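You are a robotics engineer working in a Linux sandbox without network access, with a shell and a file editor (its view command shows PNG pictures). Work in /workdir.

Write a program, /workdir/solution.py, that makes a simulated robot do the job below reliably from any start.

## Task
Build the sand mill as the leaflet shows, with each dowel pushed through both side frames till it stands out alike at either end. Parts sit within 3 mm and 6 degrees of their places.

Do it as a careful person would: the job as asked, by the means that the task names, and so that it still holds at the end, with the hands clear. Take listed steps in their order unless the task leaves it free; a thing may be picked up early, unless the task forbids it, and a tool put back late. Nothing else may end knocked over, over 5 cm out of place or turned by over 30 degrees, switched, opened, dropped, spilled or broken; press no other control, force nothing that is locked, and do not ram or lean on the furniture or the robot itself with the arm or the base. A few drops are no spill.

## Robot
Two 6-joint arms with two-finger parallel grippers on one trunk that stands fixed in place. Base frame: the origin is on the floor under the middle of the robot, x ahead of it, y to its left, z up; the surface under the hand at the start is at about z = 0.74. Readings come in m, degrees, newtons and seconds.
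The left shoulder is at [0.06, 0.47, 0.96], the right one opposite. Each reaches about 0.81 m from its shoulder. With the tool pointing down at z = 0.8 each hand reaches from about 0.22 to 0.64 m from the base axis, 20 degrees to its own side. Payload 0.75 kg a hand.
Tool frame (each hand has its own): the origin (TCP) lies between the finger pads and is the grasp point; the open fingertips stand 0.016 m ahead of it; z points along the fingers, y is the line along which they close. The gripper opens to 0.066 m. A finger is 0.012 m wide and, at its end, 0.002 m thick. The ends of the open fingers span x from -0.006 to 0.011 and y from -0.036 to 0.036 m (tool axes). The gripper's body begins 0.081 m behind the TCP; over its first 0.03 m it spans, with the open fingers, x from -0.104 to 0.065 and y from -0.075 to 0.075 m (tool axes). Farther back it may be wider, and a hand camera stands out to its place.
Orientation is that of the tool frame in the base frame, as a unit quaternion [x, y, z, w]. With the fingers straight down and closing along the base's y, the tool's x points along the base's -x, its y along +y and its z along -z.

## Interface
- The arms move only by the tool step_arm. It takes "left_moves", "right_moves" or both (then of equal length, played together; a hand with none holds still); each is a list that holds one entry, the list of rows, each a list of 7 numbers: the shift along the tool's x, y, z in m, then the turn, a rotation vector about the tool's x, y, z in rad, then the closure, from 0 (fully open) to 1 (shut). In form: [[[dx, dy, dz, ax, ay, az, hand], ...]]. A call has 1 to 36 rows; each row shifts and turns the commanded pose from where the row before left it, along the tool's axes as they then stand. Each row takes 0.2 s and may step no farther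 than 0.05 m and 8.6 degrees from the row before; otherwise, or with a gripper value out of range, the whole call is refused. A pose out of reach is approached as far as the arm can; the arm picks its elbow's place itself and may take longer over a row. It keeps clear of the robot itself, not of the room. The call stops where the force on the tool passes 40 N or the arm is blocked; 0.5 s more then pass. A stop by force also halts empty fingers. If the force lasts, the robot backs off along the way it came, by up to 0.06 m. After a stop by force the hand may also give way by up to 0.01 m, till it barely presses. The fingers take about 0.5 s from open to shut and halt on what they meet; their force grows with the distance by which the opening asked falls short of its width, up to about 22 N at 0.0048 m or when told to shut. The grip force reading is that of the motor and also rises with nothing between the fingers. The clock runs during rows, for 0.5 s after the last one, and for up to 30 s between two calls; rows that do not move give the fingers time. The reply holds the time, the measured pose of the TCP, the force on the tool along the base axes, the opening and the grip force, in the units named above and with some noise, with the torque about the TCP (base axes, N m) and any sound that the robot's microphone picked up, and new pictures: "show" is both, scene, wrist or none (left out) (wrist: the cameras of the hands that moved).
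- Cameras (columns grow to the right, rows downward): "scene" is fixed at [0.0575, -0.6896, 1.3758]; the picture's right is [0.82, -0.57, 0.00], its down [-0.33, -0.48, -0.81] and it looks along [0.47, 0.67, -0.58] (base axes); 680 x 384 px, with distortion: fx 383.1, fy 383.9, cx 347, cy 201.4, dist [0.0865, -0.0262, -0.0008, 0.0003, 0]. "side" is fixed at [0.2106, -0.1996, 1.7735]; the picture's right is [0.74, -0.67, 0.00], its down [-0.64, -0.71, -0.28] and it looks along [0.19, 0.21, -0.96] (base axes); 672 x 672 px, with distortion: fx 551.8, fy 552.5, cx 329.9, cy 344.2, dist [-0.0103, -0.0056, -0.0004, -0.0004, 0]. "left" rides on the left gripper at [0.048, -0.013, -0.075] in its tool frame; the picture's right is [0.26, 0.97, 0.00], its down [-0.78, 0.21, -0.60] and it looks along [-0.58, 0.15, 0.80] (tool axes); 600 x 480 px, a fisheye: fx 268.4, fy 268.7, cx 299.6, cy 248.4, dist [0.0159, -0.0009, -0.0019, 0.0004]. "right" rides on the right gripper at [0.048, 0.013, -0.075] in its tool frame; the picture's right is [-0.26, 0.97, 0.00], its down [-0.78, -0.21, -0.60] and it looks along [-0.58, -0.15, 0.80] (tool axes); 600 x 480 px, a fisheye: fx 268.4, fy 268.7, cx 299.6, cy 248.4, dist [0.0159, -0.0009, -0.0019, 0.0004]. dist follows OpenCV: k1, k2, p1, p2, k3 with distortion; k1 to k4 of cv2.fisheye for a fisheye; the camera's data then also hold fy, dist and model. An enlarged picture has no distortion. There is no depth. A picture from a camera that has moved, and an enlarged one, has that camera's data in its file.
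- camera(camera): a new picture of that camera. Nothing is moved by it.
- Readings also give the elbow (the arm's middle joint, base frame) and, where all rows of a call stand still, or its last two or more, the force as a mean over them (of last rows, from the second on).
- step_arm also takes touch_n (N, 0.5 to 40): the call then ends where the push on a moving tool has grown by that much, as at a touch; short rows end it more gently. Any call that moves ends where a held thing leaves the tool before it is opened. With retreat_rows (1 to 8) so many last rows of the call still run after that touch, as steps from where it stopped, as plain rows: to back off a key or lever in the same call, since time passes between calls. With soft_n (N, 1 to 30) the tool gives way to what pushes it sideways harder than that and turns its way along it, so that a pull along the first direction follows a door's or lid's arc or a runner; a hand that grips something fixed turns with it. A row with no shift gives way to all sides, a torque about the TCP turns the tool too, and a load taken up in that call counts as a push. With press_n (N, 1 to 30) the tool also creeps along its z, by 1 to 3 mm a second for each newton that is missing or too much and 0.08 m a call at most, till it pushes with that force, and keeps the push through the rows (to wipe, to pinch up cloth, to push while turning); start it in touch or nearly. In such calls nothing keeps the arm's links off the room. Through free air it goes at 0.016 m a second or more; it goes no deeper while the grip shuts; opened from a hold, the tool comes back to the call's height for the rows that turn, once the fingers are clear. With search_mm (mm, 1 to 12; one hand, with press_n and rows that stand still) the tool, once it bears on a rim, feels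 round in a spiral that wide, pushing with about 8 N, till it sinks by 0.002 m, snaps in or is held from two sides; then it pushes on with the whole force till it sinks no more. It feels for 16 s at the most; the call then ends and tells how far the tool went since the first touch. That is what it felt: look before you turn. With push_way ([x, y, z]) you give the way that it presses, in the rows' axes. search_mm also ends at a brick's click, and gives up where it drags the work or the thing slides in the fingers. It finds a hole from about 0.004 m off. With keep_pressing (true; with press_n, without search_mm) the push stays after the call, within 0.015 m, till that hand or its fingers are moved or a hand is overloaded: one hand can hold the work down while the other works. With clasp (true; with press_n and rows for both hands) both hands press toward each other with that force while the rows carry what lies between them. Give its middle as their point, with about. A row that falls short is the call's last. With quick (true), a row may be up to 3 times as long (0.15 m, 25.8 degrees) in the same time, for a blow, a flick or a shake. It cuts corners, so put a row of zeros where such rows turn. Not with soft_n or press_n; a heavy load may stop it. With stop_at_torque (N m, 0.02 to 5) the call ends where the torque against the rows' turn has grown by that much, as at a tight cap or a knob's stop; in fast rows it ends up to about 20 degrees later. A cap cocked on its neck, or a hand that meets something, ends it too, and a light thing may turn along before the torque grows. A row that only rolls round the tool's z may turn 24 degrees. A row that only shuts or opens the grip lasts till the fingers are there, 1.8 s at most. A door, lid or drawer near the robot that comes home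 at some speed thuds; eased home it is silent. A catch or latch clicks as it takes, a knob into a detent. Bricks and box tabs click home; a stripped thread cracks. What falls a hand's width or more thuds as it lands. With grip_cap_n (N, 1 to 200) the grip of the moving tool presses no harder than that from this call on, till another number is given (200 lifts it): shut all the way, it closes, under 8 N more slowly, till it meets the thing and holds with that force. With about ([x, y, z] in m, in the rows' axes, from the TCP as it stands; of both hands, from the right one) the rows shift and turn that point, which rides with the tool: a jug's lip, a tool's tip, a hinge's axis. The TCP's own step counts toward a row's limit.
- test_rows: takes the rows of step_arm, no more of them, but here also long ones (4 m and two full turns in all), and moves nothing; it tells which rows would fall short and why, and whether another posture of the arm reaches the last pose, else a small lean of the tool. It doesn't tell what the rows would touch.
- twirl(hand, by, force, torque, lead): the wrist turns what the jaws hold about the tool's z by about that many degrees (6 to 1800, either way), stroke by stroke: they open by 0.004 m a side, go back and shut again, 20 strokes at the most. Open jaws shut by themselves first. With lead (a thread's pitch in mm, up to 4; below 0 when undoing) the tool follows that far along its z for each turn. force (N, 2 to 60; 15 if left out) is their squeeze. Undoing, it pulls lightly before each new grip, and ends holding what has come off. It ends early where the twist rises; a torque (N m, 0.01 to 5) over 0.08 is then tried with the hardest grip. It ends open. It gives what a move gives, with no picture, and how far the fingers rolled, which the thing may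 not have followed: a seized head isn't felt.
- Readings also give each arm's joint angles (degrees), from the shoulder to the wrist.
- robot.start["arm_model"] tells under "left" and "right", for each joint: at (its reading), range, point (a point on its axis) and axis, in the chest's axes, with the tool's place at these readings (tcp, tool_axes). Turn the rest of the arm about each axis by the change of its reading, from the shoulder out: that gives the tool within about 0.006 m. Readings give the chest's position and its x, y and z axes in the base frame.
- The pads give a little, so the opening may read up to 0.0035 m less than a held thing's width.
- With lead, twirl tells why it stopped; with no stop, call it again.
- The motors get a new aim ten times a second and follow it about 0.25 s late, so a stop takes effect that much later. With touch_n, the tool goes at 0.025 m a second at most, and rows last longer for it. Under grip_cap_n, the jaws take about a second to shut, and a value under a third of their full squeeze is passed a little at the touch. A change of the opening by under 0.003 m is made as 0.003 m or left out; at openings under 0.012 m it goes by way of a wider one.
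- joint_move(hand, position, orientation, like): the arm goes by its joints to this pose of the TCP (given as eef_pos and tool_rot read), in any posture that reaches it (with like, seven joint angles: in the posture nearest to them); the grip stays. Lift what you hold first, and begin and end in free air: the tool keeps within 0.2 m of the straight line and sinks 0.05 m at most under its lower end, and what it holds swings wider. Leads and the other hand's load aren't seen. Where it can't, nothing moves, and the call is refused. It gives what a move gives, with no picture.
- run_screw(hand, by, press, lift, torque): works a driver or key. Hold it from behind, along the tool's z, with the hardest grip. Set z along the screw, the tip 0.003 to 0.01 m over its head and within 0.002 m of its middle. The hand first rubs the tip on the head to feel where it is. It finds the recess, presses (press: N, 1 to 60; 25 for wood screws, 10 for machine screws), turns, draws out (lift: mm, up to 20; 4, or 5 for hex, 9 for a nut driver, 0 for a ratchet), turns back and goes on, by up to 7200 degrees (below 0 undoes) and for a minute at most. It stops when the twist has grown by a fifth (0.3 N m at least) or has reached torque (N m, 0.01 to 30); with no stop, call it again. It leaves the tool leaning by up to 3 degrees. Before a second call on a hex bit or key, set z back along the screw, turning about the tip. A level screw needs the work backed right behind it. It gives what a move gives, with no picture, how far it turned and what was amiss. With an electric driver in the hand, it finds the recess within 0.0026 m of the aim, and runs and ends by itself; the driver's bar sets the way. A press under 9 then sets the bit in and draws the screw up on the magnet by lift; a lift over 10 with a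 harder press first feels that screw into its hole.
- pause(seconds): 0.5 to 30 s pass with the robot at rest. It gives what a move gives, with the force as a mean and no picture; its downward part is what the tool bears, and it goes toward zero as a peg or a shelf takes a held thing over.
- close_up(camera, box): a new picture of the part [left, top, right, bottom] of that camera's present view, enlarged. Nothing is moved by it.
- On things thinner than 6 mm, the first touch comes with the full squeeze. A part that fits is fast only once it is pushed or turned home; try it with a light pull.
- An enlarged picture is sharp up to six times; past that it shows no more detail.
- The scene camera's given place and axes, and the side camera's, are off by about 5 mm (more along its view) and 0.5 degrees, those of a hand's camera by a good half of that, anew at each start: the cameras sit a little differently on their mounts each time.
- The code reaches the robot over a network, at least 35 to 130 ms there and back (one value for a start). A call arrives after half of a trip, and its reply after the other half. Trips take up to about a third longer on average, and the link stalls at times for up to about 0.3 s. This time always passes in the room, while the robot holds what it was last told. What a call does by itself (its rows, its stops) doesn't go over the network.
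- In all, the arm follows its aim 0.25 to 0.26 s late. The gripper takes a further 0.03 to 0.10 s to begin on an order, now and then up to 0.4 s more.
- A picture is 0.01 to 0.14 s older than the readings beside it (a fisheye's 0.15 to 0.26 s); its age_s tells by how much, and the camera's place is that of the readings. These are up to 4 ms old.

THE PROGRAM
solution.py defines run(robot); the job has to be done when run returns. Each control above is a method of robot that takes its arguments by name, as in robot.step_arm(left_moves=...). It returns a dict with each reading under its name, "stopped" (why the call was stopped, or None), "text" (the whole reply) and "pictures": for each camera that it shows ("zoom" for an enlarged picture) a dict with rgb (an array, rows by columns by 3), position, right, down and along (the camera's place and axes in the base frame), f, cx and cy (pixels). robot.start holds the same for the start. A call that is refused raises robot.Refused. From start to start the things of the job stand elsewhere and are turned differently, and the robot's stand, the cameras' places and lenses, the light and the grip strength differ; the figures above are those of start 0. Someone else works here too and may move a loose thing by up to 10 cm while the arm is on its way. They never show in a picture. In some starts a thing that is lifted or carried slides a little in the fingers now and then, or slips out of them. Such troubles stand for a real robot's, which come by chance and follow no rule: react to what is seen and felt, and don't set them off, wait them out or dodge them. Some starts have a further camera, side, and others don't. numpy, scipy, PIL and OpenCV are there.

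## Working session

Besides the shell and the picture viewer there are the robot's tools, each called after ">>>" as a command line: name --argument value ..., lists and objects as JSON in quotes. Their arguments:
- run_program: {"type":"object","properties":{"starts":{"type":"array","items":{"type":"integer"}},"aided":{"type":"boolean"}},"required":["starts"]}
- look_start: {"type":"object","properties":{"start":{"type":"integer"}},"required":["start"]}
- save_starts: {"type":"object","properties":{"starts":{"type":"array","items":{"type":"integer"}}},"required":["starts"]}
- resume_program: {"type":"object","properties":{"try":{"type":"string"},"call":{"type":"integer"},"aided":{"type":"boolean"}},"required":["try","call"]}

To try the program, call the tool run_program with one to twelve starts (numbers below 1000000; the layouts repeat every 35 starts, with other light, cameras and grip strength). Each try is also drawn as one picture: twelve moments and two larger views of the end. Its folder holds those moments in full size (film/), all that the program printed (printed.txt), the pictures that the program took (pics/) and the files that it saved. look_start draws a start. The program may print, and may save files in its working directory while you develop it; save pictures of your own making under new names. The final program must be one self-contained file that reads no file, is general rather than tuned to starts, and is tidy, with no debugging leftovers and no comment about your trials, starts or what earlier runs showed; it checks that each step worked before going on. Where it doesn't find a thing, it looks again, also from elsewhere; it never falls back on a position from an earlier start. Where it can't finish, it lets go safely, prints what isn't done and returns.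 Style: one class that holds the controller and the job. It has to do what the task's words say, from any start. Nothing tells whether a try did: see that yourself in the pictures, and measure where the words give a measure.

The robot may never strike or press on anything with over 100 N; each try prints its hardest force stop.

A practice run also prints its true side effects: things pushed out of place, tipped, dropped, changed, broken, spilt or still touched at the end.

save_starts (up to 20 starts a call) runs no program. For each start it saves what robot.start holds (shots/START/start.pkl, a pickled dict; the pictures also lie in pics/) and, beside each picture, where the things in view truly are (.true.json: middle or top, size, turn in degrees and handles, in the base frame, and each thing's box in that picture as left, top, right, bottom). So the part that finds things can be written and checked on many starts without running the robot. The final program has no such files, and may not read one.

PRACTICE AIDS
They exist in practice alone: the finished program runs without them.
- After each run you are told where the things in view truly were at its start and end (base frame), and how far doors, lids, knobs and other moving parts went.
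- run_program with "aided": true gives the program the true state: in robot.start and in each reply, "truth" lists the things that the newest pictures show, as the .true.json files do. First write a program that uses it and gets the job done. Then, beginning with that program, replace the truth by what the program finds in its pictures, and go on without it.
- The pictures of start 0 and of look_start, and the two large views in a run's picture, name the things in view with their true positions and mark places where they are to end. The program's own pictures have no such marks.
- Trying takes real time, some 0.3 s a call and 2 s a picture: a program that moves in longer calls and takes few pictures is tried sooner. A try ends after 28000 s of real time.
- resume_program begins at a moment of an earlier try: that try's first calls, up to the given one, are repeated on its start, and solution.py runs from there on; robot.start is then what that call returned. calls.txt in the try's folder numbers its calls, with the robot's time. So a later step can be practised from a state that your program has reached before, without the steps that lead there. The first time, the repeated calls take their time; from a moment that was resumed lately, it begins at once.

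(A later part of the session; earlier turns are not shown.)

```bash
cd /workdir && cat src/a_head.py src/e_core.py
```

```text
"""Builds the sand mill with two arms and their hand cameras.

Pictures are matched against models of the parts. One Kalman filter keeps the poses of all parts
together with the errors of both arms, so that each picture also calibrates the arm that took it.
"""
from contextlib import suppress
from functools import partial
from itertools import product

import cv2
import numpy as np
from scipy.sparse.csgraph import dijkstra
from scipy.spatial import ConvexHull
from scipy.spatial.transform import Rotation

cv2.setNumThreads(1)
MM = 1e-3
DEG = np.pi / 180
X, Y, Z = np.eye(3)
TABLE_TOP = 0.74


# ---------------------------------------------------------------- rigid motions
# Poses are 4 x 4 matrices; most of these functions also take stacks of them.

def spin(axis, angle):
    """The turn about axis 0, 1 or 2."""
    turn = np.zeros(np.shape(angle) + (3, 3))
    a, b = (axis + 1) % 3, (axis + 2) % 3
    turn[..., axis, axis] = 1
    turn[..., a, a] = turn[..., b, b] = np.cos(angle)
    turn[..., b, a] = np.sin(angle)
    turn[..., a, b] = -turn[..., b, a]
    return turn


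def pose(place=(0, 0, 0), turn=np.eye(3)):
    T = np.zeros(np.broadcast_shapes(np.shape(place)[:-1], turn.shape[:-2]) + (4, 4))
    T[..., :3, :3], T[..., :3, 3], T[..., 3, 3] = turn, place, 1
    return T


def shift(x=0, y=0, z=0):
    """A pure shift, given in millimetres."""
    return pose(np.stack(np.broadcast_arrays(x, y, z), -1) * MM)


def about(axis, degrees):
    return pose(turn=spin(axis, np.asarray(degrees) * DEG))


def inv(T):
    back = np.swapaxes(T[..., :3, :3], -1, -2)
    return pose(-(back @ T[..., :3, 3:])[..., 0], back)


def apply(T, points):
    moved = np.asarray(points) @ np.swapaxes(T[..., :3, :3], -1, -2)
    return moved + (T[..., :3, 3] if np.ndim(points) == 1 else T[..., None, :3, 3])


def exp(step):
    """The pose of a six-vector of shift and rotation vector."""
    return pose(step[..., :3], Rotation.from_rotvec(step[..., 3:]).as_matrix())


def log(T):
    return np.concatenate([T[..., :3, 3], Rotation.from_matrix(T[..., :3, :3]).as_rotvec()], -1)


def adjoint(T):
    """Maps a small motion given in T's own axes to the axes that T is given in."""
    A = np.zeros((6, 6))
    A[:3, :3] = A[3:, 3:] = T[:3, :3]
    A[:3, 3:] = np.cross(T[:3, 3], T[:3, :3].T).T
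    return A


def norm(v):
    return np.sqrt(np.einsum("...i,...i", v, v))


def unit(v):
    return v / np.maximum(norm(v), 1e-12)[..., None]


def nearest(turns, T):
    """The one of these turns that is most like the pose's."""
    return turns[np.einsum("kij,ij->k", turns[:, :3, :3], T[:3, :3]).argmax()]


def spread(mm, degrees):
    """A six-by-six covariance from deviations of place and turn (one value or three each)."""
    return np.diag(np.r_[np.broadcast_to(mm, 3) * MM, np.broadcast_to(degrees, 3) * DEG] ** 2)


# ---------------------------------------------------------------- the controller and the job

MODEL_ERROR = spread(0.15, 0.12)
CLEARANCE, LIFT = 22 * MM, 30 * MM
# Ever bolder searches for a route: waypoints, loss of room at an end, its gain with distance, clearance, risk to a load.
ROUTE_ROUNDS = ((70, 2 * MM, 0.15, CLEARANCE, 4), (140, 2 * MM, 0.08, 18 * MM, 5), (220, 3 * MM, 0.03, 14 * MM, 30))
EVIDENCE = 0.6


class Setback(Exception):
    """A step didn't go as planned. The message may be followed by the name of a part that has to be looked for."""


class Failure(Exception):
    """The job can't be finished."""


class SandMill:
    def __init__(self, robot):
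        self.robot = robot
        self.dice = np.random.default_rng(0)
        self.parent, self.local, self.block, self.kind = {}, {}, {}, {}
        self.cover = np.zeros((0, 0))
        self.q, self.opening, self.offsets = {}, {}, {}
        self.aim, self.closure, self.resting = {}, {}, {}
        self.adrift, self.firm, self.surplus, self.shunned = {*HANDS}, {}, {}, {hand: [] for hand in HANDS}
        self.shoulder, self.table_tone, self.lens = {}, {}, {}
        self.hold, self.gripped, self.lost = {}, {}, set()
        self.frames, self.dowels, self.fitted = [], [], {}
        self.site, self.holder, self.first_side, self.reserved = None, None, 1, []
        self.table, self.surveyed = ConvexHull(GROUND.reshape(-1, 3)[:, :2]).equations, False
        start = robot.start
        for hand in HANDS:
            picture = start["pictures"][hand]
            axes = Rotation.from_matrix(np.array([picture[k] for k in ("right", "down", "along")]).T).as_matrix()
            shoulder = np.add(start["chest position"], start["arm_model"][hand]["point"][1])
            self.shoulder[hand], self.offsets[hand], self.lens[hand] = shoulder, np.zeros(6), picture
            self.add(hand + " stand", None, pose(shoulder), spread(4, 0.4))
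            self.add(hand + " arm", hand + " stand", np.eye(4), np.diag(([0.5, 0.5, 0.5, 2, 1.5, 2] * np.array(DEG)) ** 2))
            self.add(hand, hand + " arm", np.eye(4), spread(0.35, 0.1))
            self.q[hand] = self.posture(start, hand)
            mount = inv(pose(shoulder) @ forward(self.q[hand])) @ pose(picture["position"], axes)
            self.add(hand + " camera", hand, mount, spread((2.5, 2.5, 3.5), 0.35))
            self.aim[hand], self.closure[hand], self.resting[hand] = aims_for(self.q[hand], 0), 0.0, self.q[hand]
        self.take(start)

    # ------------------------------------------------------------ what is known
    # Stands, arms, hands, cameras and parts form a tree of poses. Each has six numbers in the filter:
    # a small motion in its own axes or, for an arm, the errors of its six joints.

    def add(self, name, parent, T, doubt, kind=None):
        if name not in self.block:
            self.block[name] = slice(len(self.cover), len(self.cover) + 6)
            self.cover = np.pad(self.cover, (0, 6))
        block = self.block[name]
        self.cover[block], self.cover[:, block] = 0, 0
        self.cover[block, block] = doubt
        self.parent[name], self.local[name] = parent, T
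        if kind:
            self.kind[name] = kind

    def place(self, name):
        return np.eye(4) if name is None else self.place(self.parent[name]) @ self.local[name]

    def rates(self, name, seen_from=None):
        """How the pose of one thing, seen from another, changes with the numbers in the filter."""
        if name is None:
            return np.zeros((6, len(self.cover)))
        rates = adjoint(inv(self.local[name])) @ self.rates(self.parent[name])
        rates[:, self.block[name]] = jacobian(self.q[name[:-4]]) if name.endswith(" arm") else np.eye(6)
        if seen_from:
            rates -= adjoint(inv(self.place(name)) @ self.place(seen_from)) @ self.rates(seen_from)
        return rates

    def doubt(self, name, seen_from=None):
        rates = self.rates(name, seen_from)
        return rates @ self.cover @ rates.T

    def loosen(self, name, doubt):
        self.cover[self.block[name], self.block[name]] += doubt

    def learn(self, rates, matrix, vector):
        """Takes in a measurement, given as an information matrix and vector."""
        across = self.cover @ rates.T
        gain = across @ np.linalg.inv(np.eye(len(rates)) + matrix @ rates @ across)
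        self.cover = self.cover - gain @ matrix @ across.T
        self.cover = (self.cover + self.cover.T) / 2
        change = gain @ vector
        for name, block in self.block.items():
            if name.endswith(" arm"):
                self.offsets[name[:-4]] += change[block]
                self.local[name] = forward(self.q[name[:-4]] + self.offsets[name[:-4]])
            else:
                self.local[name] = self.local[name] @ exp(change[block])

    def assume(self, rates, changes, deviation):
        """Takes in something that has to be so: numbers that have these rates are to change by that much."""
        self.learn(rates, np.eye(len(rates)) / deviation ** 2, np.asarray(changes) / deviation ** 2)

    def attach(self, name, parent):
        """From now on the part moves with that parent."""
        change = np.eye(len(self.cover))
        change[self.block[name]] = self.rates(name, parent)
        self.local[name], self.parent[name] = inv(self.place(parent)) @ self.place(name), parent
        self.cover = change @ self.cover @ change.T

    def turn_round(self, name):
        """Names the axes of a part that is the same both ways round the other way."""
        change = np.eye(len(self.cover))
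        change[self.block[name], self.block[name]] = adjoint(about(2, 180))
        self.local[name], self.cover = self.local[name] @ about(2, 180), change @ self.cover @ change.T

    def held(self, hand):
        return next((name for name in self.kind if self.parent[name] == hand), None)

    def carried_by(self, name, carrier):
        return name is not None and (name == carrier or self.carried_by(self.parent[name], carrier))

    def posture(self, reply, hand):
        """The joint angles, made finer with the reading of the tool's pose."""
        q = np.delete(reply[hand + "_joint angles"], 2) * JOINT_SIGNS[hand] * DEG
        read = pose(reply[hand + "_eef_pos"] - self.shoulder[hand],
                    Rotation.from_quat(reply[hand + "_tool_rot"]).as_matrix())
        rates = jacobian(q)
        weighted = rates.T @ np.linalg.inv(spread(0.1, 0.04))
        return q + np.linalg.solve(weighted @ rates + np.eye(6) / (0.035 * DEG) ** 2,
                                   weighted @ log(inv(forward(q)) @ read))

    def take(self, reply):
        """Takes in the readings. What is left of an arm's error fades as the arm moves on."""
        self.reply = reply
        for hand in HANDS:
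            q, block = self.posture(reply, hand), self.block[hand]
            keep = np.exp(-np.abs(q - self.q[hand]).sum() / 0.8)
            self.cover[block] *= keep
            self.cover[:, block] *= keep
            self.loosen(hand, (1 - keep ** 2) * spread(0.35, 0.1) + spread(0.05, 0.015))
            self.local[hand] = exp(keep * log(self.local[hand]))
            self.local[hand + " arm"] = forward(q + self.offsets[hand])
            self.q[hand], self.opening[hand] = q, reply[hand + "_opening"] / MM

    def joints(self, hand, T):
        """The joint readings at which the tool truly has that pose."""
        return backward(inv(self.place(hand + " stand")) @ T @ inv(self.local[hand])) - self.offsets[hand]

    def tool(self, hand, q):
        return self.place(hand + " stand") @ forward(q + self.offsets[hand]) @ self.local[hand]

    # ------------------------------------------------------------ moving the arms

    def anchor(self, hand):
        """Sets the commanded pose anew where it isn't known well, at the place where the arm is.
        The robot refuses that while its arms are close together; then it has to wait."""
        aim = aims_for(self.q[hand], 0)
        with suppress(self.robot.Refused):
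            self.take(self.robot.joint_move(hand=hand, position=(aim[:3, 3] + self.shoulder[hand]).tolist(),
                                            orientation=Rotation.from_matrix(aim[:3, :3]).as_quat().tolist()))
            self.aim[hand], self.resting[hand] = aim, self.q[hand]
            self.adrift.discard(hand)

    def send(self, aims):
        """Plays poses for one or both hands. An arm that has none is asked to stay where it is;
        if it creeps away from there, its commanded pose must lie farther that way."""
        count = max(len(poses) for poses in aims.values())
        moves, ends, self.firm = {}, {}, {hand: T for hand, T in self.firm.items() if hand not in aims}
        for hand in (hand for hand in HANDS if hand not in self.firm):
            if hand not in aims and self.resting[hand] is not None:
                creep = log(inv(forward(self.resting[hand])) @ forward(self.q[hand]))
                if hand in self.adrift or norm(creep[:3]) < 0.7 * MM:
                    continue
                self.aim[hand] = self.aim[hand] @ exp(creep * 1.5 * MM / norm(creep[:3]))
                say('   creep',hand,creep[:3]/MM)
            if hand in self.adrift:
                self.anchor(hand)
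            poses = aims[hand] if hand in aims else aims_for(self.q[hand][None], 0)
            poses = np.concatenate([self.aim[hand][None], poses, np.repeat(poses[-1:], count - len(poses), 0)])
            moves[hand + "_moves"] = [np.c_[log(inv(poses[:-1]) @ poses[1:]), [self.closure[hand]] * count].tolist()]
            ends[hand], self.resting[hand] = poses[-1], None if hand in aims else self.q[hand]
        self.take(self.robot.step_arm(**moves))
        self.aim.update(ends)
        if self.reply["stopped"]:
            self.aim.update({hand: aims_for(self.q[hand], 0) for hand in ends})
            self.adrift, self.resting, self.firm = {*HANDS}, dict(self.q), {}
            raise Setback(f"the arm {self.reply['stopped']}")

    def follow(self, hand, path, speed=1.0, free=True, stay=False, retry=True):
        """Runs from the present posture along a path of postures, starting and ending softly, if need be ready to stay there.
        Where the tool comes to rest in free air tells how far off the commanded pose is."""
        path = np.vstack([self.q[hand], path])
        lengths = pace(path, speed)
        if lengths[-1] > 30:
            path = resample(path, lengths, np.linspace(0, lengths[-1], 81))
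            self.follow(hand, path[1:41], speed, free)
            return self.follow(hand, path[41:], speed, free)
        ramp = 1 + int(np.ceil(min(2.5, np.sqrt(lengths[-1]))))
        rate = np.convolve(np.ones(int(np.ceil(lengths[-1] + 1e-6))), np.ones(ramp))
        rows = resample(path, lengths, np.r_[0, np.cumsum(rate)] / rate.sum() * lengths[-1])
        way = np.clip(np.diff(rows, axis=0) * (rate.sum() / rate)[:, None] / (0.08 * DEG), -1, 1)
        aims = aims_for(rows[1:], way)[[*range(len(way)), *[-1] * (3 if stay else 1)]]
        self.send({hand: np.concatenate([aims, aims_for(rows[-1:], 0)]) if stay else aims})
        self.resting[hand] = self.q[hand] if stay else None
        miss = log(inv(forward(path[-1])) @ forward(self.q[hand]))
        if free and (norm(miss[:3]) > 8 * MM or norm(miss[3:]) > 3 * DEG):
            self.adrift.add(hand)
            say('   short',hand,miss[:3]/MM,self.q[hand]/DEG)
            if not retry or norm(miss[:3]) > 25 * MM:
                self.shunned[hand].append(path[-1])
                raise Setback(f"the {hand} arm fell short")
            return self.follow(hand, path[-1:], 0.3, free, stay, False)
        if free:
            limit = np.repeat([2 * MM, 0.4 * DEG], 3)
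            self.aim[hand] = self.aim[hand] @ exp((0.3 if lengths[-1] > 3 else 0.12) * np.clip(miss, -limit, limit))

    def line(self, hand, T, speed=1.0, free=True, stay=False):
        path = self.joints(hand, straight(self.place(hand), T, 12))
        if not np.isfinite(path).all() or np.abs(np.diff(path, axis=0)).max() > 25 * DEG:
            raise Setback("a straight move leads out of reach")
        self.follow(hand, path[1:], speed, free, stay)

    def trim(self, hand, T, mm=1.2, speed=0.3):
        """A short move through free air, repeated while the tool comes to rest farther off than that."""
        for _ in range(4):
            if norm((self.place(hand) - T)[:3, 3]) > mm * MM or norm(log(inv(T) @ self.place(hand))[3:]) > mm * DEG:
                self.line(hand, T, speed)

    def set_opening(self, hand, opening, rows=2):
        """Stands still with the fingers that many millimetres apart (None: as they are)."""
        if opening is not None:
            self.closure[hand] = float(np.clip(1 - opening / FULL_OPENING, 0, 1))
        self.send({hand: np.repeat(aims_for(self.q[hand][None], 0), rows, 0)})
        self.resting[hand] = self.q[hand]

    def stand_firm(self, hand, T):
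        """Leaves a hand commanded to that pose on the base, so that it resists a push instead of settling where it is pushed to."""
        self.send({hand: aims_for(self.joints(hand, self.place("base") @ T)[None], 0)})
        self.firm[hand] = T

    def play(self, hand, tools, way):
        """Runs a hand through a few poses that lie close together, one a row, pushing that way against a hand that
        stands firm. The joints give way, the waists most, which would turn the push aside and cock the work.
        Each joint is therefore commanded beyond its angle by what it has fallen short of, the push itself apart."""
        wanted, firm = {other: self.place("base") @ T[None] for other, T in self.firm.items()} | {hand: tools}, self.firm
        aims = {}
        for name, poses in wanted.items():
            q = np.vstack([self.q[name], self.joints(name, poses)])
            if not np.abs(np.diff(q, axis=0)).max() < 15 * DEG:
                raise Setback("a small move leads out of reach")
            ways = np.clip(np.diff(q, axis=0) / (0.05 * DEG), -1, 1) * (name == hand)
            aims[name] = aims_for(q[1:] + self.surplus.get(name, 0), ways)[[*range(len(poses)), -1]]
        self.send(aims)
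        self.firm = firm
        for name, poses in wanted.items():
            lag = (poses[-1] - self.place(name))[:3, 3] @ way * (name == hand)
            miss, aside = self.joints(name, pose(np.outer([0, -lag], way)) @ poses[-1]) - self.q[name]
            self.surplus[name] = np.clip(0.8 * self.surplus.get(name, 0) + np.r_[miss[0], 0.6 * aside[1:]], -0.8 * DEG, 0.8 * DEG)
            say('   surplus',name,miss/DEG,self.surplus[name]/DEG)

    def press(self, hand, force):
        """Leans on what the tool touches with that force (base axes), and eases off again."""
        q = self.q[hand]
        lean = COMPLIANCE * (jacobian(q)[:3].T @ (force @ self.place(hand)[:3, :3]))
        share = np.array([0.2, 0.4, 0.6, 0.8, 1, 1, 1])[:, None]
        self.send({hand: aims_for(q + share * lean, np.clip(lean / (0.3 * DEG), -1, 1))})
        self.set_opening(hand, None)
```

```bash
cd /workdir && sed -n 1,300p src/i_job.py
```

```text
    # ------------------------------------------------------------ the job

    def across_frames(self, x, z):
        """The pose midway between the frames at a place of their outline, its y leading through both."""
        a, b = (apply(self.place(name), np.array([x, 0, z]) * MM) for name in self.frames)
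        base = self.place("base")[:3, :3]
        y = unit(a - b) * np.sign((a - b) @ base[:, 1])
        ahead = unit(np.cross(y, base[:, 2]))
        return pose((a + b) / 2, np.column_stack([ahead, y, np.cross(ahead, y)]))

    def turn_costs(self, hand, goal, away):
        """The turns that leave the held part as it is, and how hard it is to set it in each."""
        name = self.held(hand)
        turns, short = symmetries(self.kind[name], 5), shift(y=-SHORT * (name in self.dowels))
        tools = self.bring(hand, goal @ turns @ short)
        cost = self.efforts(hand, tools, self.opening[hand] + 1, self.scatter(hand, tools), self.obstacles(but=[name]), away)
        if np.isinf(cost.min()):
            self.hold[hand] = None
            raise Setback(f"the {name} lies badly in the fingers")
        order = np.argsort(cost)[:np.isfinite(cost).sum()]
        return turns[order], cost[order]

    def offset(self, name, goal, way):
        """How far the part's leading end is beside its line into the goal, and how far it has to go."""
        points = SHAPES[self.kind[name]]["points"]
        ahead = points @ goal[:3, :3].T @ way
        points = points[ahead > ahead.max() - 13 * MM]
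        rest = apply(goal, points) - apply(self.place(name), points)
        return norm(rest - np.outer(rest @ way, way)).max() / MM, (rest @ way).max() / MM

    def bring(self, hand, goal):
        """The pose of the tool at which the held part is at the goal."""
        return goal @ inv(self.local[self.held(hand)])

    def jostled(self, mm=0.7, lean=0.3):
        """Allows for the mill having given way to a touch: it slides, and its frames lean in their slots."""
        self.loosen("base", spread((mm, mm, 0.05), (0.03, 0.03, 0.4 * mm)))
        together, coupled = np.zeros(len(self.cover)), self.parent["deck"] == "base"
        for name in self.kind:
            if self.parent[name] == "base" and name != "tray":
                slide = adjoint(inv(self.local[name])) @ np.r_[-Y * self.local[name][2, 3] * DEG, 0, 0, 0]
                together[self.block[name]] = own = (LEANING if name in self.frames else slide) * lean
                self.loosen(name, spread(0.1, 0.05) * (name not in self.frames) + np.outer(own, own) * (0.02 if coupled else 0.5))
        self.cover += np.outer(together, together)

    def line_up(self, hand, goal, way, distance, mates, mouth=None):
        """Brings the held part in line with the goal, that many millimetres before it, as both cameras see it."""
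        name = self.held(hand)
        for _ in range(4):
            self.line(hand, self.bring(hand, pose(-distance * MM * way) @ goal()), 0.3)
            self.loosen(name, self.slip(name, 0.5, 1))
            before = self.offset(name, goal(), way)[0]
            mate, *_, part = zip(*(self.look(eye, *mates, name, at=mouth) for eye in (OTHER[hand], hand)))
            if not any(part):
                raise Setback(f"the {name} has slipped", name)
            if False in mate and not any(mate):
                raise Setback(f"the {mates[0]} isn't where it was", mates[0])
            say('   lined up',before,self.offset(name, goal(), way))
            if self.offset(name, goal(), way)[0] < 1.5:
                return

    def advance(self, hand, goal, depth, way=-Z):
        """Moves the held part that way to the goal; False if it is stopped. Around the mouth, which lies so many
        millimetres before the goal, it goes in small steps, and it enters only in line."""
        name, stalls, waits = self.held(hand), 0, 0
        aside, left = self.offset(name, goal(), way)
        least = left
        while left > 1.2 and stalls < 3:
            wait = depth - 1 < left < depth + 6 and aside > 1.0 and waits < 6
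            step = max(0, left - 14, min(left - 3, depth + 3) if left > depth - 4 else 0)
            to_go = max(left, depth + 2) if wait else step - 2 * stalls
            self.line(hand, self.bring(hand, pose(-to_go * MM * way) @ goal()), 0.12, to_go > depth - 2 and not stalls)
            aside, left = self.offset(name, goal(), way)
            waits, stalls, least = waits + wait, 0 if wait or least - left > 1 else stalls + 1, min(least, left)
            say('   advance %.1f -> %.1f aside %.1f'%(to_go,left,aside),self.reply[hand+'_ft_force'])
        return left < 3

    def mill(self):
        """The parts that a dowel is measured against."""
        return ["base", *(name for name in (*self.frames, "deck") if name in self.fitted)]

    def aligned(self, name, goal):
        """The goal for a round part, turned about its axis as the part is."""
        return goal @ nearest(symmetries(self.kind[name], 1), inv(goal) @ self.place(name))

    def to_go(self, dowel):
        """How many millimetres a dowel that has entered its hole is short of its place."""
        return -(inv(self.fitted[dowel]()) @ self.place(dowel))[1, 3] / MM

    def thread(self, dowel):
        """Takes in that a dowel's axis leads through the holes that it has passed."""
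        for y in (-25, 25):
            hole = (inv(self.place(dowel)) @ self.fitted[dowel]() @ shift(y=y))[:3, 3]
            if abs(hole[1]) < 45 * MM:
                self.assume((adjoint(pose(-hole)) @ self.rates(dowel, "base"))[[0, 2]], hole[::2], 0.3 * MM)

    def track(self, hand):
        """Measures the held dowel and the mill, either of which may have given way."""
        name = self.held(hand)
        self.jostled(0.7, 1.2)
        self.loosen(name, self.slip(name, 0.5, 2))
        for eye in (OTHER[hand], hand):
            self.look(eye, *self.mill(), name)

    def leading(self, hand, goal):
        """The tool's pose in the goal's axes at which the held dowel lies there."""
        return inv(goal) @ self.bring(hand, self.aligned(self.held(hand), goal))

    def twist(self, hand, goal, lead, step):
        """Turns the held dowel to and fro about its axis while the hand goes on by so many millimetres.
        Pushed without turning, a dowel wedges itself in its hole."""
        share, boxes = np.linspace(0, 1, 13)[1:], self.obstacles(hand, [*self.frames, *WHEELS])
        along = (inv(goal) @ self.place(hand) @ inv(lead))[1, 3] / MM + step * (0.3 + 0.7 * share)
        for swing in SWINGS:
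            tools = goal @ shift(y=along) @ about(1, swing * np.sin(2 * np.pi * share)) @ lead
            q = self.joints(hand, tools)
            if np.isfinite(strain(q)).all() and np.abs(np.diff(q, axis=0)).max() < 10 * DEG:
                gaps = self.gaps(hand, q, boxes, self.opening[hand])
                if gaps.min() > min(4 * MM, gaps[-1] - 2 * MM):
                    break
        say('   twist',swing,'%.1f'%step)
        self.play(hand, tools, np.sign(step) * goal[:3, 1])

    def course(self, goal, slope):
        """The line along which a dowel is led to its goal: a little high, since the frames lift easily, and downhill
        by so many degrees, since a frame that leans with the push then clamps it less."""
        hole, turn = apply(goal, -25 * MM * Y), exp(np.r_[0, 0, 0, slope * DEG * np.cross(Z, goal[:3, 1])])
        return pose(hole + (0.3 + 0.35 * abs(slope)) * MM * Z) @ turn @ pose(-hole) @ goal

    def enter(self, hand, goal, slope=0):
        """Brings the held dowel's tip into the hole of the nearer frame."""
        name, way = self.held(hand), goal()[:3, 1]

        def course():
            return self.course(goal(), slope)

        for _ in range(5):
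            self.adrift.add(hand)
            self.surplus.clear()
            self.line_up(hand, course, way, 81, self.mill(), apply(goal(), -0.028 * Y))
            self.advance(hand, lambda: course() @ shift(y=-75.5), 0.5, way)
            self.twist(hand, course(), self.leading(hand, course()), self.offset(name, course(), way)[1] - 71)
            self.track(hand)
            aside, left = self.offset(name, goal(), way)
            say('   ENTERED',aside,left,np.round([self.lean(f) for f in self.frames],1),mmdeg(self.place('base'))[[0,1,5]])
            if aside < 2.5 and left < 73.5:
                self.fitted[name] = goal
                return
        raise Setback(f"the {name} doesn't find its hole")

    def centre(self, hand, goal, slope):
        """Holds a wheel on its dowel's course, its hub close behind the nearer frame: leaning with the push, that
        frame would clamp the dowel."""
        wheel, way = self.held(hand), goal()[:3, 1]
        self.loosen(wheel, self.slip(wheel, 0.2, 1))
        self.look(hand, *self.mill(), wheel)
        along = (self.place("base") - goal())[:3, 3] @ way - HUB_REACH * MM
        place = pose(along * way + 0.2 * MM * Z) @ self.aligned(wheel, self.course(goal(), slope))
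        for tolerance in np.arange(0.6, 1.2, 0.05):
            off = np.abs((place - self.place(wheel))[:3, 3] @ self.place("base")[:3, :3] * [1, 0.7, 1]).max()
            if off < tolerance * MM and self.resting[hand] is not None:
                break
            self.line(hand, self.bring(hand, place), 0.12, wheel not in self.fitted, True)
        post = inv(self.place("base")) @ pose((place - self.place(wheel))[:3, 3]) @ self.place(hand)
        say('   centred',round(tolerance,2),mmdeg(inv(self.place("base"))@self.place(wheel)@inv(place)@pose(place[:3,3],self.place("base")[:3,:3]))[3:],(self.place(wheel)-place)[:3,3]@self.place("base")[:3,:3]/MM)
        return post

    def depth(self, dowel, frame):
        """How many millimetres a dowel's tip has come into the nearer (0) or the farther (1) frame."""
        goal = self.fitted[dowel]()
        middles = sorted((inv(goal) @ self.place(name) @ shift(z=(inv(self.place(name)) @ goal)[2, 3] / MM))[1, 3] for name in self.frames)
        return 51 - self.to_go(dowel) - middles[frame] / MM

    def feed(self, hand, left, enough, slope=0):
        """Twists the held dowel on, or back, for as many millimetres as are left; False if it doesn't get there.
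        Where it lags, it backs off before it can drag the mill along, and the hands aim anew."""
        name, other, origin = self.held(hand), OTHER[hand], self.place("base")
        goal, wheel = self.fitted[name], self.held(other)
        lead, least, stalls, lags = self.leading(hand, goal()), abs(left()), 0, 0
        while stalls < 15 and norm((self.place("base") - origin)[:3, 3]) < 45 * MM:
            if lags == 3:
                self.surplus.clear()
                self.twist(hand, self.course(goal(), slope), lead, -3 * np.sign(left()))
                self.surplus.clear()
                if wheel:
                    del self.firm[other]
                self.adrift.update({*HANDS} - {*self.firm})
                self.track(hand)
                lead, lags = self.leading(hand, goal()), 0
            if wheel and other not in self.firm:
                self.stand_firm(other, self.centre(other, goal, slope))
            before, step = left(), np.sign(left()) * min(1.15 * abs(left()), 3 if lags else 4.5)
            self.twist(hand, self.course(goal(), slope), lead, step)
            self.track(hand)
            fed(self,hand,stalls,lags,left())
            if wheel and (inv(self.place(name)) @ self.place(wheel))[1, 3] < 63 * MM:
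                self.fitted[wheel] = goal
            if abs(left()) < enough + 0.3 * min(stalls, 3):
                return True
            lags = lags + 1 if (before - left()) * step < 0.45 * step ** 2 else 0
            stalls, least = (0, abs(left())) if abs(left()) < least - 1.5 else (stalls + 1, least)
        return False

    def pull_out(self, hand):
        """Twists the held dowel back out of the nearer frame."""
        name = self.held(hand)
        self.surplus.clear()
        self.feed(hand, lambda: -6 - self.depth(name, 0), 2.5, SLOPE_OUT)
        if self.depth(name, 0) < 0:
            del self.fitted[name]
            self.fitted.pop(self.held(OTHER[hand]), None)

    def seat(self, name, target, depth, mates, parent, force=4):
        """Sets a part straight down into its place, which it enters by that many millimetres."""
        away = (depth + 20) * MM * Z
        self.empty_hands(but=name)
        hand = self.fetch(name, self.worth(name, target()[None], away))
        turn = self.turn_costs(hand, target(), away)[0][0]
        tools = self.bring(hand, shift(z=[0, depth + 20]) @ target() @ turn)
        self.clear_for(hand, tools, None)
        self.go(hand, self.joints(hand, tools[1]))
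        self.check_hold(hand)
        self.watch(OTHER[hand], apply(target(), SHAPES[self.kind[name]]["points"].mean(0) / 2), [name, *mates],
                   hand_shapes(hand, tools[0], self.opening[hand] + SLACK))
        if self.look(OTHER[hand], *mates, name, close=True)[0] is False:
            raise Setback(f"the {mates[0]} isn't where it was", mates[0])
        for _ in range(3):
            self.line_up(hand, lambda: target() @ turn, -Z, depth + 6, mates)
            if self.advance(hand, lambda: target() @ turn, depth):
                self.press(hand, -force * Z)
            self.jostled()
            self.loosen(name, self.slip(name, 2, 1.5))
            for eye in (hand, OTHER[hand]):
                self.look(eye, *mates, name)
            if self.offset(name, target() @ turn, -Z)[1] < 3:
                break
            self.line(hand, shift(z=8) @ self.place(hand), 0.15, False)
        else:
            self.hold[hand] = None
            raise Setback(f"the {name} didn't go in")
        self.let_go(hand, parent, steady=target() @ turn if name in self.frames else None)
        self.fitted[name] = target
        self.jostled(0.7, 1.5)
        self.look(OTHER[hand], *mates, name, close=True)
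        self.check_seat(name)
        if name in self.frames:
            lean = exp(-self.lean(name) * LEANING)
            self.add(name, "base", inv(self.place("base")) @ target() @ lean, spread(0.15, 0.08) + np.outer(LEANING, LEANING))
        self.settle()

    def check_seat(self, *names):
        """Makes sure that these parts sit in their places; one that doesn't seem to is measured again from close by."""
        def amiss():
            off = inv(self.fitted[name]()) @ self.place(name)
            return norm(off[:3, 3]) > 2.8 * MM or off[2, 2] < np.cos(5 * DEG)

        self.examine(*names)
        for name in names:
            if amiss():
                self.loosen(name, self.jolt(name))
                self.inspect(name)
            if amiss():
                del self.fitted[name]
                raise Setback(f"the {name} doesn't sit in its place")

    def first_hold(self, name, target, away, hands):
        value = self.worth(name, target @ shift(y=[-SHORT, SHORT] if name in self.dowels else [0]), away, hands)
        return {hand: np.where(np.arange(len(value[hand])) == 0, value[hand], np.inf) for hand in HANDS}

    def take_up(self, dowel, wheel, target):
        """Gets a dowel ready beside the mill, and then a wheel into the other hand."""
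        holder, pusher, along = self.holder, OTHER[self.holder], 0.1 * target()[:3, 1]
        self.empty_hands(but=dowel)
        if self.parent[dowel] not in HANDS:
            self.review()
        self.clear_site()
        if not self.at_hand(wheel, holder):
            self.put_aside(wheel, holder)
        self.fetch(dowel, self.first_hold(dowel, target(), along, [pusher]))
        roll = self.turn_costs(pusher, target(), along)[0][0]
        self.go(pusher, self.joints(pusher, self.bring(pusher, target() @ roll @ shift(y=-110))))
        self.check_hold(pusher)
        self.fetch(wheel, self.first_hold(wheel, target(), 0.06 * Z, [holder]))
        if not self.held(pusher):
            raise Setback(f"the {wheel} wheel is hard to get at")

    def pair(self, target):
        """The turns for the held wheel and the held dowel at which the two hands have the most room."""
        holder, pusher = self.holder, OTHER[self.holder]
        rolls, roll_costs = self.turn_costs(pusher, target, 0.1 * target[:3, 1])
        pushing = self.joints(pusher, self.bring(pusher, target @ rolls @ shift(y=-20)))
        roll_costs = roll_costs + 0.3 * np.abs(pushing - self.q[pusher]).max(1)
        best = (np.inf,)
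        for turn, cost in zip(*self.turn_costs(holder, target, 0.06 * Z)):
            shapes = [s for tool in self.bring(holder, shift(z=[0, 40]) @ target @ turn) for s in hand_shapes(holder, tool, 52)]
            total = cost + roll_costs + 3 * np.maximum(1 - self.gaps(pusher, pushing, boxes_of(shapes), 11) / 0.04, 0) ** 2
            if total.min() < best[0]:
                best = (total.min(), turn, rolls[total.argmin()])
        return best[1:]
```

```bash
cd /workdir && sed -n 300,600p src/i_job.py; cat src/k_run.py
```

```text
        return best[1:]

    def axle(self, dowel, hole, wheel):
        """Holds a wheel between the frames and pushes a dowel through all three."""
        def target():
            return self.across_frames(*HOLES[hole])

        holder, pusher = self.holder, OTHER[self.holder]
        if (self.held(holder), self.hold.get(holder), self.held(pusher), self.hold.get(pusher)) != (wheel, 0, dowel, 0):
            self.take_up(dowel, wheel, target)
        turn, roll = self.pair(target())
        way = (target() @ roll)[:3, 1]

        def goal():
            return target() @ roll

        def waiting():
            return pose(-MM * way) @ target() @ turn

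        self.go(pusher, self.joints(pusher, self.bring(pusher, goal() @ shift(y=-110))))
        self.check_hold(pusher)
        self.go(holder, self.joints(holder, self.bring(holder, self.across_frames(0, 165) @ turn)))
        self.check_hold(holder)
        self.go(pusher, self.joints(pusher, self.bring(pusher, goal() @ shift(y=-110))), False)
        self.look(holder, *self.mill())
        if abs(self.worst_lean()) > 2:
            raise Setback("the frames lean")
        self.line_up(holder, waiting, -Z, 62, self.mill())
        self.advance(holder, lambda: shift(z=26) @ waiting(), 14)
        self.line(pusher, self.bring(pusher, goal() @ shift(y=-88)), 0.3)
        self.loosen(wheel, self.slip(wheel, 1, 2))
        for eye in (pusher, holder):
            self.look(eye, *self.mill(), wheel, at=self.place(wheel)[:3, 3])
        if not self.advance(holder, waiting, 40):
            raise Setback(f"the {wheel} wheel didn't go in")
        self.centre(holder, goal, SLOPE_IN)
        self.enter(pusher, goal, SLOPE_IN)
        self.push_home(pusher)
        self.settle()

    def sweep(self, hand, way, length):
        """The room that a hand needs to go on that way for so many millimetres, twisting what it holds."""
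        axes = self.place(self.held(hand) or hand)
        swings = axes @ about(1, [-SWINGS[0], SWINGS[0]] if self.held(hand) else [0]) @ inv(axes)
        return [shape for share, swing in product((0.5, 1), swings)
                for shape in hand_shapes(hand, pose(share * length * MM * way) @ swing @ self.place(hand), 24)]

    def push_home(self, hand):
        """Twists the held dowel through both frames; above the deck, the fingertips push it the last bit.
        A wheel is held till the dowel lies in both frames: let go sooner, it would cock and clamp the dowel."""
        name, other = self.held(hand), OTHER[hand]
        way, short = self.fitted[name]()[:3, 1], SHORT * ("deck" in self.fitted)
        if self.held(other):
            if not self.feed(hand, lambda: 6.5 - self.depth(name, 1), 2, SLOPE_IN):
                raise Setback(f"the {name} doesn't go through")
            self.let_go(other, "base", 110)
            self.brace(other, way, name, self.sweep(hand, way, self.to_go(name)))
            self.track(hand)
        if not self.feed(hand, lambda: self.to_go(name) - short, 0.7):
            raise Setback(f"the {name} doesn't go home")
        status(self)
        self.let_go(hand, "base", 25)
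        self.jostled(0.7, 1)
        self.loosen(name, spread((0.3, 1.5, 0.3), 0.5))
        if short:
            self.nudge(name, [hand], braced=True)
        else:
            self.unbrace(other, way)

    def resume(self, dowel):
        """Takes hold again of a dowel that is only part of the way in, and pushes it home."""
        target, left = self.fitted[dowel], abs(self.to_go(dowel))
        turns = symmetries("dowel", 5)
        turns = turns[turns[:, 1, 1] * self.to_go(dowel) > 0]
        way, tools = (target() @ turns[0])[:3, 1], target() @ turns @ PUSHING
        costs = {hand: self.efforts(hand, tools, 10, 0, self.obstacles(but=[dowel]), left * MM * way) for hand in HANDS}
        hand = min(HANDS, key=lambda h: costs[h].min())
        if np.isinf(costs[hand].min()):
            raise Setback(f"the end of the {dowel} is out of reach")
        roll = turns[costs[hand].argmin()]
        turn = nearest(symmetries("dowel", 5), inv(self.place(dowel)) @ target() @ roll)
        self.grip(hand, dowel, 0, turn @ HOLDS["dowel"]["tool"][0])
        self.fitted[dowel] = lambda: target() @ roll
        self.line(hand, self.bring(hand, self.aligned(dowel, target() @ roll @ shift(y=-left))), 0.12, False)
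        wheel = dict(zip(self.dowels, WHEELS)).get(dowel)
        if wheel is None or self.depth(dowel, 1) > 3 and wheel in self.fitted:
            self.brace(OTHER[hand], way, dowel, self.sweep(hand, way, left))
        elif wheel in self.fitted:
            self.catch(OTHER[hand], wheel, target(), self.sweep(hand, way, left - 18))
        else:
            self.pull_out(hand)
            raise Setback(f"the {dowel} has missed its wheel")
        self.track(hand)
        self.push_home(hand)

    def catch(self, hand, wheel, target, keep_clear):
        """Takes hold again of a wheel that hangs on its dowel."""
        self.add(wheel, "base", inv(self.place("base")) @ self.aligned(wheel, target), spread((1, 2, 1), (2, 15, 2)))
        grasps = symmetries(wheel, 5) @ HOLDS[wheel]["tool"][0]
        tools, boxes = self.place(wheel) @ grasps, self.obstacles(but=[wheel], more=keep_clear)
        costs = self.efforts(hand, tools, 38, self.scatter(hand, tools), boxes, 0.06 * Z)
        if np.isinf(costs.min()):
            raise Setback(f"the {wheel} wheel is hard to get at")
        tool = tools[costs.argmin()]
        above = self.joints(hand, tool @ shift(z=-np.arange(110, 59, -10)))
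        self.set_opening(hand, FULL_OPENING)
        self.go(hand, above[np.isfinite(strain(above)).argmax()], False)
        self.look(hand, *self.mill(), wheel, at=target[:3, 3])
        self.grip(hand, wheel, 0, nearest(grasps, inv(self.place(wheel)) @ tool))

    def lean(self, frame):
        return (inv(self.place("base")) @ self.place(frame))[1, 2] / DEG

    def worst_lean(self):
        return max(map(self.lean, self.frames), key=abs) if {*NAMES["frame"]} <= {*self.fitted} else 0

    def worst_dowel(self):
        """How many millimetres the dowel is off its place that is the farthest off, and its name."""
        return max(((abs(self.to_go(name)), name) for name in self.dowels if name in self.fitted), default=(0, None))

    def vagueness(self, name):
        """How far, in millimetres, a fitted part's ends may be from where they are thought to be in the mill."""
        kind = self.kind[name]
        scale = np.repeat([1, norm(SHAPES[kind]["points"]).max()], 3)
        if HOLDS[kind]["axis"] is not None:
            scale[3 + HOLDS[kind]["axis"]] = 0
        return np.sqrt((np.diag(self.doubt(name, "base")) * scale ** 2).max()) / MM

    def examine(self, *names):
        """Measures fitted parts against the base, from new places as long as one of them is in doubt."""
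        for hand in HANDS:
            self.look(hand, "base", *names)
        for hand in HANDS * 2 + (None,):
            for name in {*names} & {*self.dowels}:
                self.thread(name)
            vague = [name for name in names if self.vagueness(name) > 0.8]
            say('   vague',[(n,round(self.vagueness(n),2)) for n in names])
            if not vague:
                return
            if hand is None:
                raise Setback(f"the {vague[0]} isn't where it was put", vague[0])
            self.watch(hand, apply(self.place(vague[0]), SHAPES[self.kind[vague[0]]]["points"]).mean(0), ["base", *vague])
            self.look(hand, "base", *names, close=True)

    def brace_plan(self, hand, way, watched=None, keep_clear=()):
        """The cost, the tool's pose on the base, and the opening with which a hand would brace the mill."""
        base = self.place("base")
        tools, openings, cost = BRACES["deck" in self.fitted]
        tools = about(2, 180 * (way @ base[:3, 1] < 0)) @ tools
        beside = self.beside(way) @ base @ tools
        cost = self.efforts(hand, beside, openings - SLACK, cost, self.obstacles(more=keep_clear), 0 * Z)
        cost += 0.3 * np.nan_to_num(np.abs(self.joints(hand, beside) - self.q[hand]).max(1))
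        for k in np.flatnonzero(np.isfinite(cost)) if watched else ():
            gap = self.gaps(hand, self.joints(hand, beside[k]), boxes_of(keep_clear), openings[k])
            cost[k] += 4 * max(1 - gap / 0.04, 0) ** 2 - 0.4 * self.insight(hand, beside[k], watched)
        return cost.min(), tools[cost.argmin()], openings[cost.argmin()]

    def beside(self, way):
        """The shift that takes bracing fingers clear of frames which lean that way."""
        lean = max(self.lean(name) * np.sign(way @ self.place("base")[:3, 1]) for name in self.frames)
        return pose((5 * MM + 0.16 * DEG * (lean if "deck" in self.fitted else max(lean, 0))) * way)

    def brace(self, hand, way, watched=None, keep_clear=(), beyond=0):
        """Stands the frames upright and holds them against a push that way: leaning, they would clamp a dowel.
        Frames that a dowel keeps splayed come parallel if they are pushed some millimetres beyond, to their stops."""
        cost, tool, opening = self.brace_plan(hand, way, watched, keep_clear)
        if np.isinf(cost):
            raise Setback(f"the {hand} hand can't steady the frames")
        if not watched:
            self.clear_for(hand, self.place("base") @ tool @ shift(z=[0, -45]), opening)
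        self.set_opening(hand, opening)
        self.go(hand, self.joints(hand, self.beside(way) @ self.place("base") @ tool @ shift(z=-45)), not watched)
        self.look(hand, *self.mill())
        for back in (18, 0):
            self.line(hand, self.beside(way) @ self.place("base") @ tool @ shift(z=-back), 0.3)
        if beyond:
            self.line(hand, pose(-beyond * MM * way) @ self.place("base") @ tool, 0.1, False)
        self.line(hand, self.place("base") @ tool, 0.1, False)
        self.stand_firm(hand, tool)
        self.surplus.pop(hand, None)
        self.jostled(0.4, 2.5)
        for name in self.frames:
            change = self.lean(name) + beyond / 2.6 * np.sign(way @ self.place("base")[:3, 1])
            if change * way @ self.place("base")[:3, 1] > 0:
                self.assume(self.rates(name, "base")[3:4], [change * DEG], DEG)
        self.look(hand, *self.mill())
        say('   braced',mmdeg(inv(self.place("base") @ tool)@self.place(hand)),'lean',[round(self.lean(f),1) for f in self.frames])

    def unbrace(self, hand, way):
        self.line(hand, pose(4 * MM * way) @ self.place(hand) @ shift(z=-3), 0.15)
        self.draw_back(hand, 45)
        self.jostled(0.3, 1.5)

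    def nudge(self, dowel, hands=HANDS, braced=False):
        """Pushes a dowel by its end, with shut fingertips, till it stands out alike; False if it doesn't give."""
        target, sign = self.fitted[dowel], np.sign(self.to_go(dowel))
        way, turns = sign * target()[:3, 1], symmetries("dowel", 5)
        tips = (turns[turns[:, 1, 1] * sign > 0, None] @ FINGERTIPS).reshape(-1, 4, 4)

        def tool(to_go, tip):
            return pose(-to_go * MM * way) @ target() @ tip

        def left():
            return sign * self.to_go(dowel)

        costs = {hand: self.efforts(hand, tool(0, tips), -SLACK, 0, self.obstacles(but=[dowel]), (left() + 15) * MM * way)
                 + np.nan_to_num(np.abs(self.joints(hand, tool(0, tips)) - self.q[hand]).max(1)) * (4 if braced else 0.3)
                 for hand in hands}
        hand = min(hands, key=lambda h: costs[h].min())
        if np.isinf(costs[hand].min()):
            raise Setback(f"the end of the {dowel} is out of reach")
        tip, mates = tips[costs[hand].argmin()], ["base", *self.frames, dowel]
        self.set_opening(hand, 0)
        self.go(hand, self.joints(hand, tool(left() + 15, tip)), not braced)
        if not braced:
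            self.brace(OTHER[hand], way, dowel, self.sweep(hand, way, left() + 15))
        for eye in (OTHER[hand], hand):
            self.look(eye, *mates, at=apply(self.place(dowel), np.zeros(3)) if eye != hand else None)
        self.trim(hand, tool(left() + 4, tip), 1.0)
        lefts = []
        for _ in range(10):
            lefts.append(left())
            say('   nudge left',left(),mmdeg(inv(tool(left(),tip))@self.place(hand)),'lean',[round(self.lean(f),1) for f in self.frames],self.reply[hand+'_ft_force'])
            if left() < 0.7 or len(lefts) > 4 and lefts[-5] - left() < 1:
                break
            self.line(hand, tool(max(left() - 8, 0.25 * left() - 0.5), tip), 0.1, False)
            pushed = max((self.place(hand) - tool(left(), tip))[:3, 3] @ way, 0)
            self.local[dowel] = inv(self.place("base")) @ pose(pushed * way) @ self.place(dowel)
            self.jostled(0.4, 0.7)
            self.loosen(dowel, spread((0.2, 1, 0.2), 0.2))
            for eye in (OTHER[hand], hand):
                self.look(eye, *mates)
        self.line(hand, tool(20, tip), 0.3)
        self.unbrace(OTHER[hand], way)
        return left() < 1.5

    def inspect(self, name):
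        """Measures a fitted part from close by, with each camera."""
        for hand in HANDS:
            self.watch(hand, apply(self.place(name), SHAPES[self.kind[name]]["points"].mean(0)), ["base", name])
            self.look(hand, *dict.fromkeys([*self.mill(), name]), close=True)
            if name in self.dowels:
                self.thread(name)

    def gauge(self, dowel):
        """Measures anew how many millimetres a dowel is off its place."""
        self.loosen(dowel, spread((0.2, 2, 0.2), 0.2))
        self.inspect(dowel)
        return abs(self.to_go(dowel))

    def settle(self):
        """Sees to it that the frames stand upright and the dowels stand out alike."""
        stuck = set()
        for attempt in range(10):
            self.examine(*(name for name in self.fitted if name in (*self.frames, *self.dowels, "deck")))
            status(self)
            off, dowel = self.worst_dowel()
            allowed = 2.0 if "hopper" in self.fitted or attempt > 4 else 1.4
            if off > 23 or off > 4 and attempt % 4 == 3 or off > 2 and dowel in stuck:
                stuck.discard(dowel)
                self.resume(dowel)
            elif abs(self.worst_lean()) > (0.9 if "deck" in self.fitted and attempt < 3 else 1.3):
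                way = np.sign(self.worst_lean()) * self.place("base")[:3, 1]
                hand = min(HANDS, key=lambda h: self.brace_plan(h, way)[0])
                splayed = dowel and np.ptp([self.lean(name) for name in self.frames]) > 1.5 and attempt % 3 == 1
                self.brace(hand, way, beyond=8 if splayed and "deck" not in self.fitted else 0)
                self.unbrace(hand, way)
            elif off < allowed:
                return
            elif self.gauge(dowel) > allowed and not self.nudge(dowel):
                stuck.add(dowel)
        raise Setback("the mill doesn't come straight")

    def pin(self, dowel, hole):
        """Pushes a dowel through the tabs above the deck."""
        def target():
            return self.across_frames(*HOLES[hole])

        self.empty_hands(but=dowel)
        self.clear_site()
        _, hand, way, _ = self.push_plan(self.place("base"), hole, HANDS, self.obstacles(but=[dowel]))
        if hand is None:
            raise Setback(f"there is no room to push the {dowel} in")
        self.fetch(dowel, self.first_hold(dowel, target(), 0.1 * way, [hand]))
        rolls, costs = self.turn_costs(hand, target(), 0.1 * way)
        roll = rolls[np.argmin(costs + 10 * ((target() @ rolls)[:, :3, 1] @ way < 0))]
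        tools = self.bring(hand, target() @ roll @ shift(y=[0, -50, -100]))
        self.clear_for(hand, tools, None)
        self.go(hand, self.joints(hand, tools[2]))
        self.check_hold(hand)
        way = (target() @ roll)[:3, 1]
        self.brace(OTHER[hand], way, "deck", self.sweep(hand, way, 100))
        self.enter(hand, lambda: target() @ roll)
        self.push_home(hand)
        self.settle()

    def assemble(self):
        """Does the steps of the leaflet that are still to do."""
        if self.missing(*HOLDS):
            self.survey()
        if not (self.fitted or self.dowels and np.allclose(self.site, self.place("base"), atol=0.03)):
            self.empty_hands(but="base")
            self.place_base()
            back = inv(self.place("base"))
            self.frames = sorted(NAMES["frame"], key=lambda name: self.place(name)[0, 3])
            self.dowels = sorted(NAMES["dowel"], key=lambda name: norm((back @ self.place(name))[:3, 3]))
            self.first_side = np.sign((back @ self.place(self.frames[0]))[1, 3])

        def on(part, x=0, y=0, z=0):
            return lambda: self.place(part) @ shift(x, y, z)

        steps = [(self.seat, "tray", on("base", z=-12), 12, ["base"], "base"),
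                 (self.seat, self.frames[0], on("base", y=25 * self.first_side), 11, ["base"], "base"),
                 (self.seat, self.frames[1], on("base", y=-25 * self.first_side), 11, ["base"], "base"),
                 (self.axle, self.dowels[0], "low axle", "yellow"),
                 (self.axle, self.dowels[1], "high axle", "red"),
                 (self.seat, "deck", lambda: self.across_frames(0, 140), 27, self.frames, "base"),
                 (self.pin, self.dowels[2], "low pin"),
                 (self.pin, self.dowels[3], "high pin"),
                 (self.seat, "hopper", on("deck", -14, 0, -6), 12, ["deck"], "deck"),
                 (self.seat, "sieve", on("hopper", z=37), 7, ["deck", "hopper"], "hopper")]
        for step, name, *details in steps:
            if name not in self.fitted:
                step(name, *details)
        self.check_seat("hopper", "sieve")

    # ------------------------------------------------------------ setbacks

    def withdraw(self, hand):
        """Takes a hand out of a narrow place, the way that it came."""
        name = self.held(hand)
        if name in self.fitted and name in self.dowels and self.depth(name, 1) < 2:
            wheel = dict(zip(self.dowels, WHEELS)).get(name)
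            if wheel not in self.fitted or self.parent[wheel] in HANDS and self.depth(name, 0) < 22:
                self.pull_out(hand)
        if name in self.fitted:
            return self.let_go(hand, "base", 30 if name in self.dowels else 110)
        if name is None:
            if self.closure[hand] == 1:
                self.set_opening(hand, self.opening[hand] + SLACK, 3)
            way = -self.place(hand)[:3, 2]
        elif name in self.dowels and self.gaps(hand, self.q[hand], boxes_of([(SITE, self.place("base"))])) < -0.04:
            way = -self.place(name)[:3, 1]
        else:
            way = Z
        tools = pose(np.arange(0, 0.121, 0.01)[:, None] * way) @ self.place(hand)
        q = self.joints(hand, tools)
        reach = np.isfinite(q).all(1).cumprod().sum()
        gaps = self.gaps(hand, q[:reach], self.obstacles(hand)).clip(max=0.015)
        if gaps.argmax():
            self.line(hand, tools[gaps.argmax()], 0.15, False)

    def empty_hands(self, but=None):
        """Sets down what the hands hold: properly if that can be done, else just as it is."""
        for hand in HANDS:
            name = self.held(hand)
            try:
                if name not in (None, but):
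                    self.put_aside(name, self.holder if name in WHEELS else None)
            except Setback:
                if self.dropped(hand) or self.parent[name] not in HANDS:
                    raise
                self.lay_down(self.parent[name])
                self.find(name)

    def dropped(self, hand):
        """Whether the part that a hand should hold is gone."""
        return bool(self.held(hand)) and self.opening[hand] < min(self.gripped[hand] / 3, 2)

    def recover(self, suspects, again):
        """After a setback: frees the hands, and finds out where everything is."""
        self.adrift, self.firm = {*HANDS}, {}
        self.take(self.robot.pause(seconds=1.0))
        self.lost.update(name for name in suspects if name in self.kind and self.parent[name] not in HANDS)
        for hand in filter(self.dropped, HANDS):
            name = self.held(hand)
            self.attach(name, "base" if name in self.fitted else None)
            self.loosen(name, self.jolt(name))
            if name not in self.fitted:
                self.local[name][2, 3] = TABLE_TOP
                self.lost.add(name)
        for hand in sorted(HANDS, key=lambda hand: self.held(hand) not in self.dowels):
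            self.withdraw(hand)
        for hand in HANDS:
            name = self.held(hand)
            if name in suspects:
                self.loosen(name, self.jolt(name))
                if not self.held(OTHER[hand]) and self.watch(OTHER[hand], self.place(name)[:3, 3], [name]):
                    self.look(OTHER[hand], name)
                again |= self.look(hand, name)[0] is False
        if self.fitted:
            self.jostled(2, 2)
        off, dowel = self.worst_dowel()
        if off > 23:
            self.loosen(dowel, spread(3, 6))
            self.thread(dowel)
        self.find_lost()
        if again or off > 3 or abs(self.worst_lean()) > 2:
            self.empty_hands()
        if not self.missing(*HOLDS) and not any(map(self.held, HANDS)):
            self.review()
            self.settle()

    def find_lost(self):
        while self.lost:
            name = min(self.lost)
            self.find(name)
            self.lost.discard(name)

    def build(self):
        """Builds the mill, and takes the work up again after setbacks. True if it is done."""
        setbacks = []
        while sum(done == len(self.fitted) for done, _ in setbacks) < 8 and len(setbacks) < 25:
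            try:
                if setbacks:
                    self.recover(setbacks[-1][1][1:], setbacks.count(setbacks[-1]) > 1)
                self.assemble()
                return True
            except Failure as error:
                print("Giving up:", error)
                break
            except Exception as error:
                setbacks.append((len(self.fitted), error.args if isinstance(error, Setback) else (repr(error),)))
                print("Setback:", setbacks[-1][1][0])
                say('SETBACK',error.args,[f.name for f in traceback.extract_tb(error.__traceback__)][1:],'' if isinstance(error,Setback) else 'BUG '+traceback.format_exc())
        return False

    def finish(self):
        """Sets down what the hands still hold, and takes them out of the way. What fails is tried once more."""
        self.firm = {}
        for step in (*(partial(self.withdraw, hand) for hand in HANDS), self.empty_hands,
                     *(partial(self.step_aside, hand) for hand in HANDS)):
            for _ in range(2):
                try:
                    step()
                    break
                except Exception as error:
                    print("While clearing away:", error)

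    def run(self):
        done = self.build()
        self.finish()
        if done:
            print("The sand mill is built.")
        else:
            parts = [name for kind in HOLDS for name in NAMES.get(kind, [kind]) if name not in ("base", *self.fitted)]
            print("Not done:", "fitting the " + ", ".join(parts) if parts else "the last check of the mill")


def run(robot):
    SandMill(robot).run()
```

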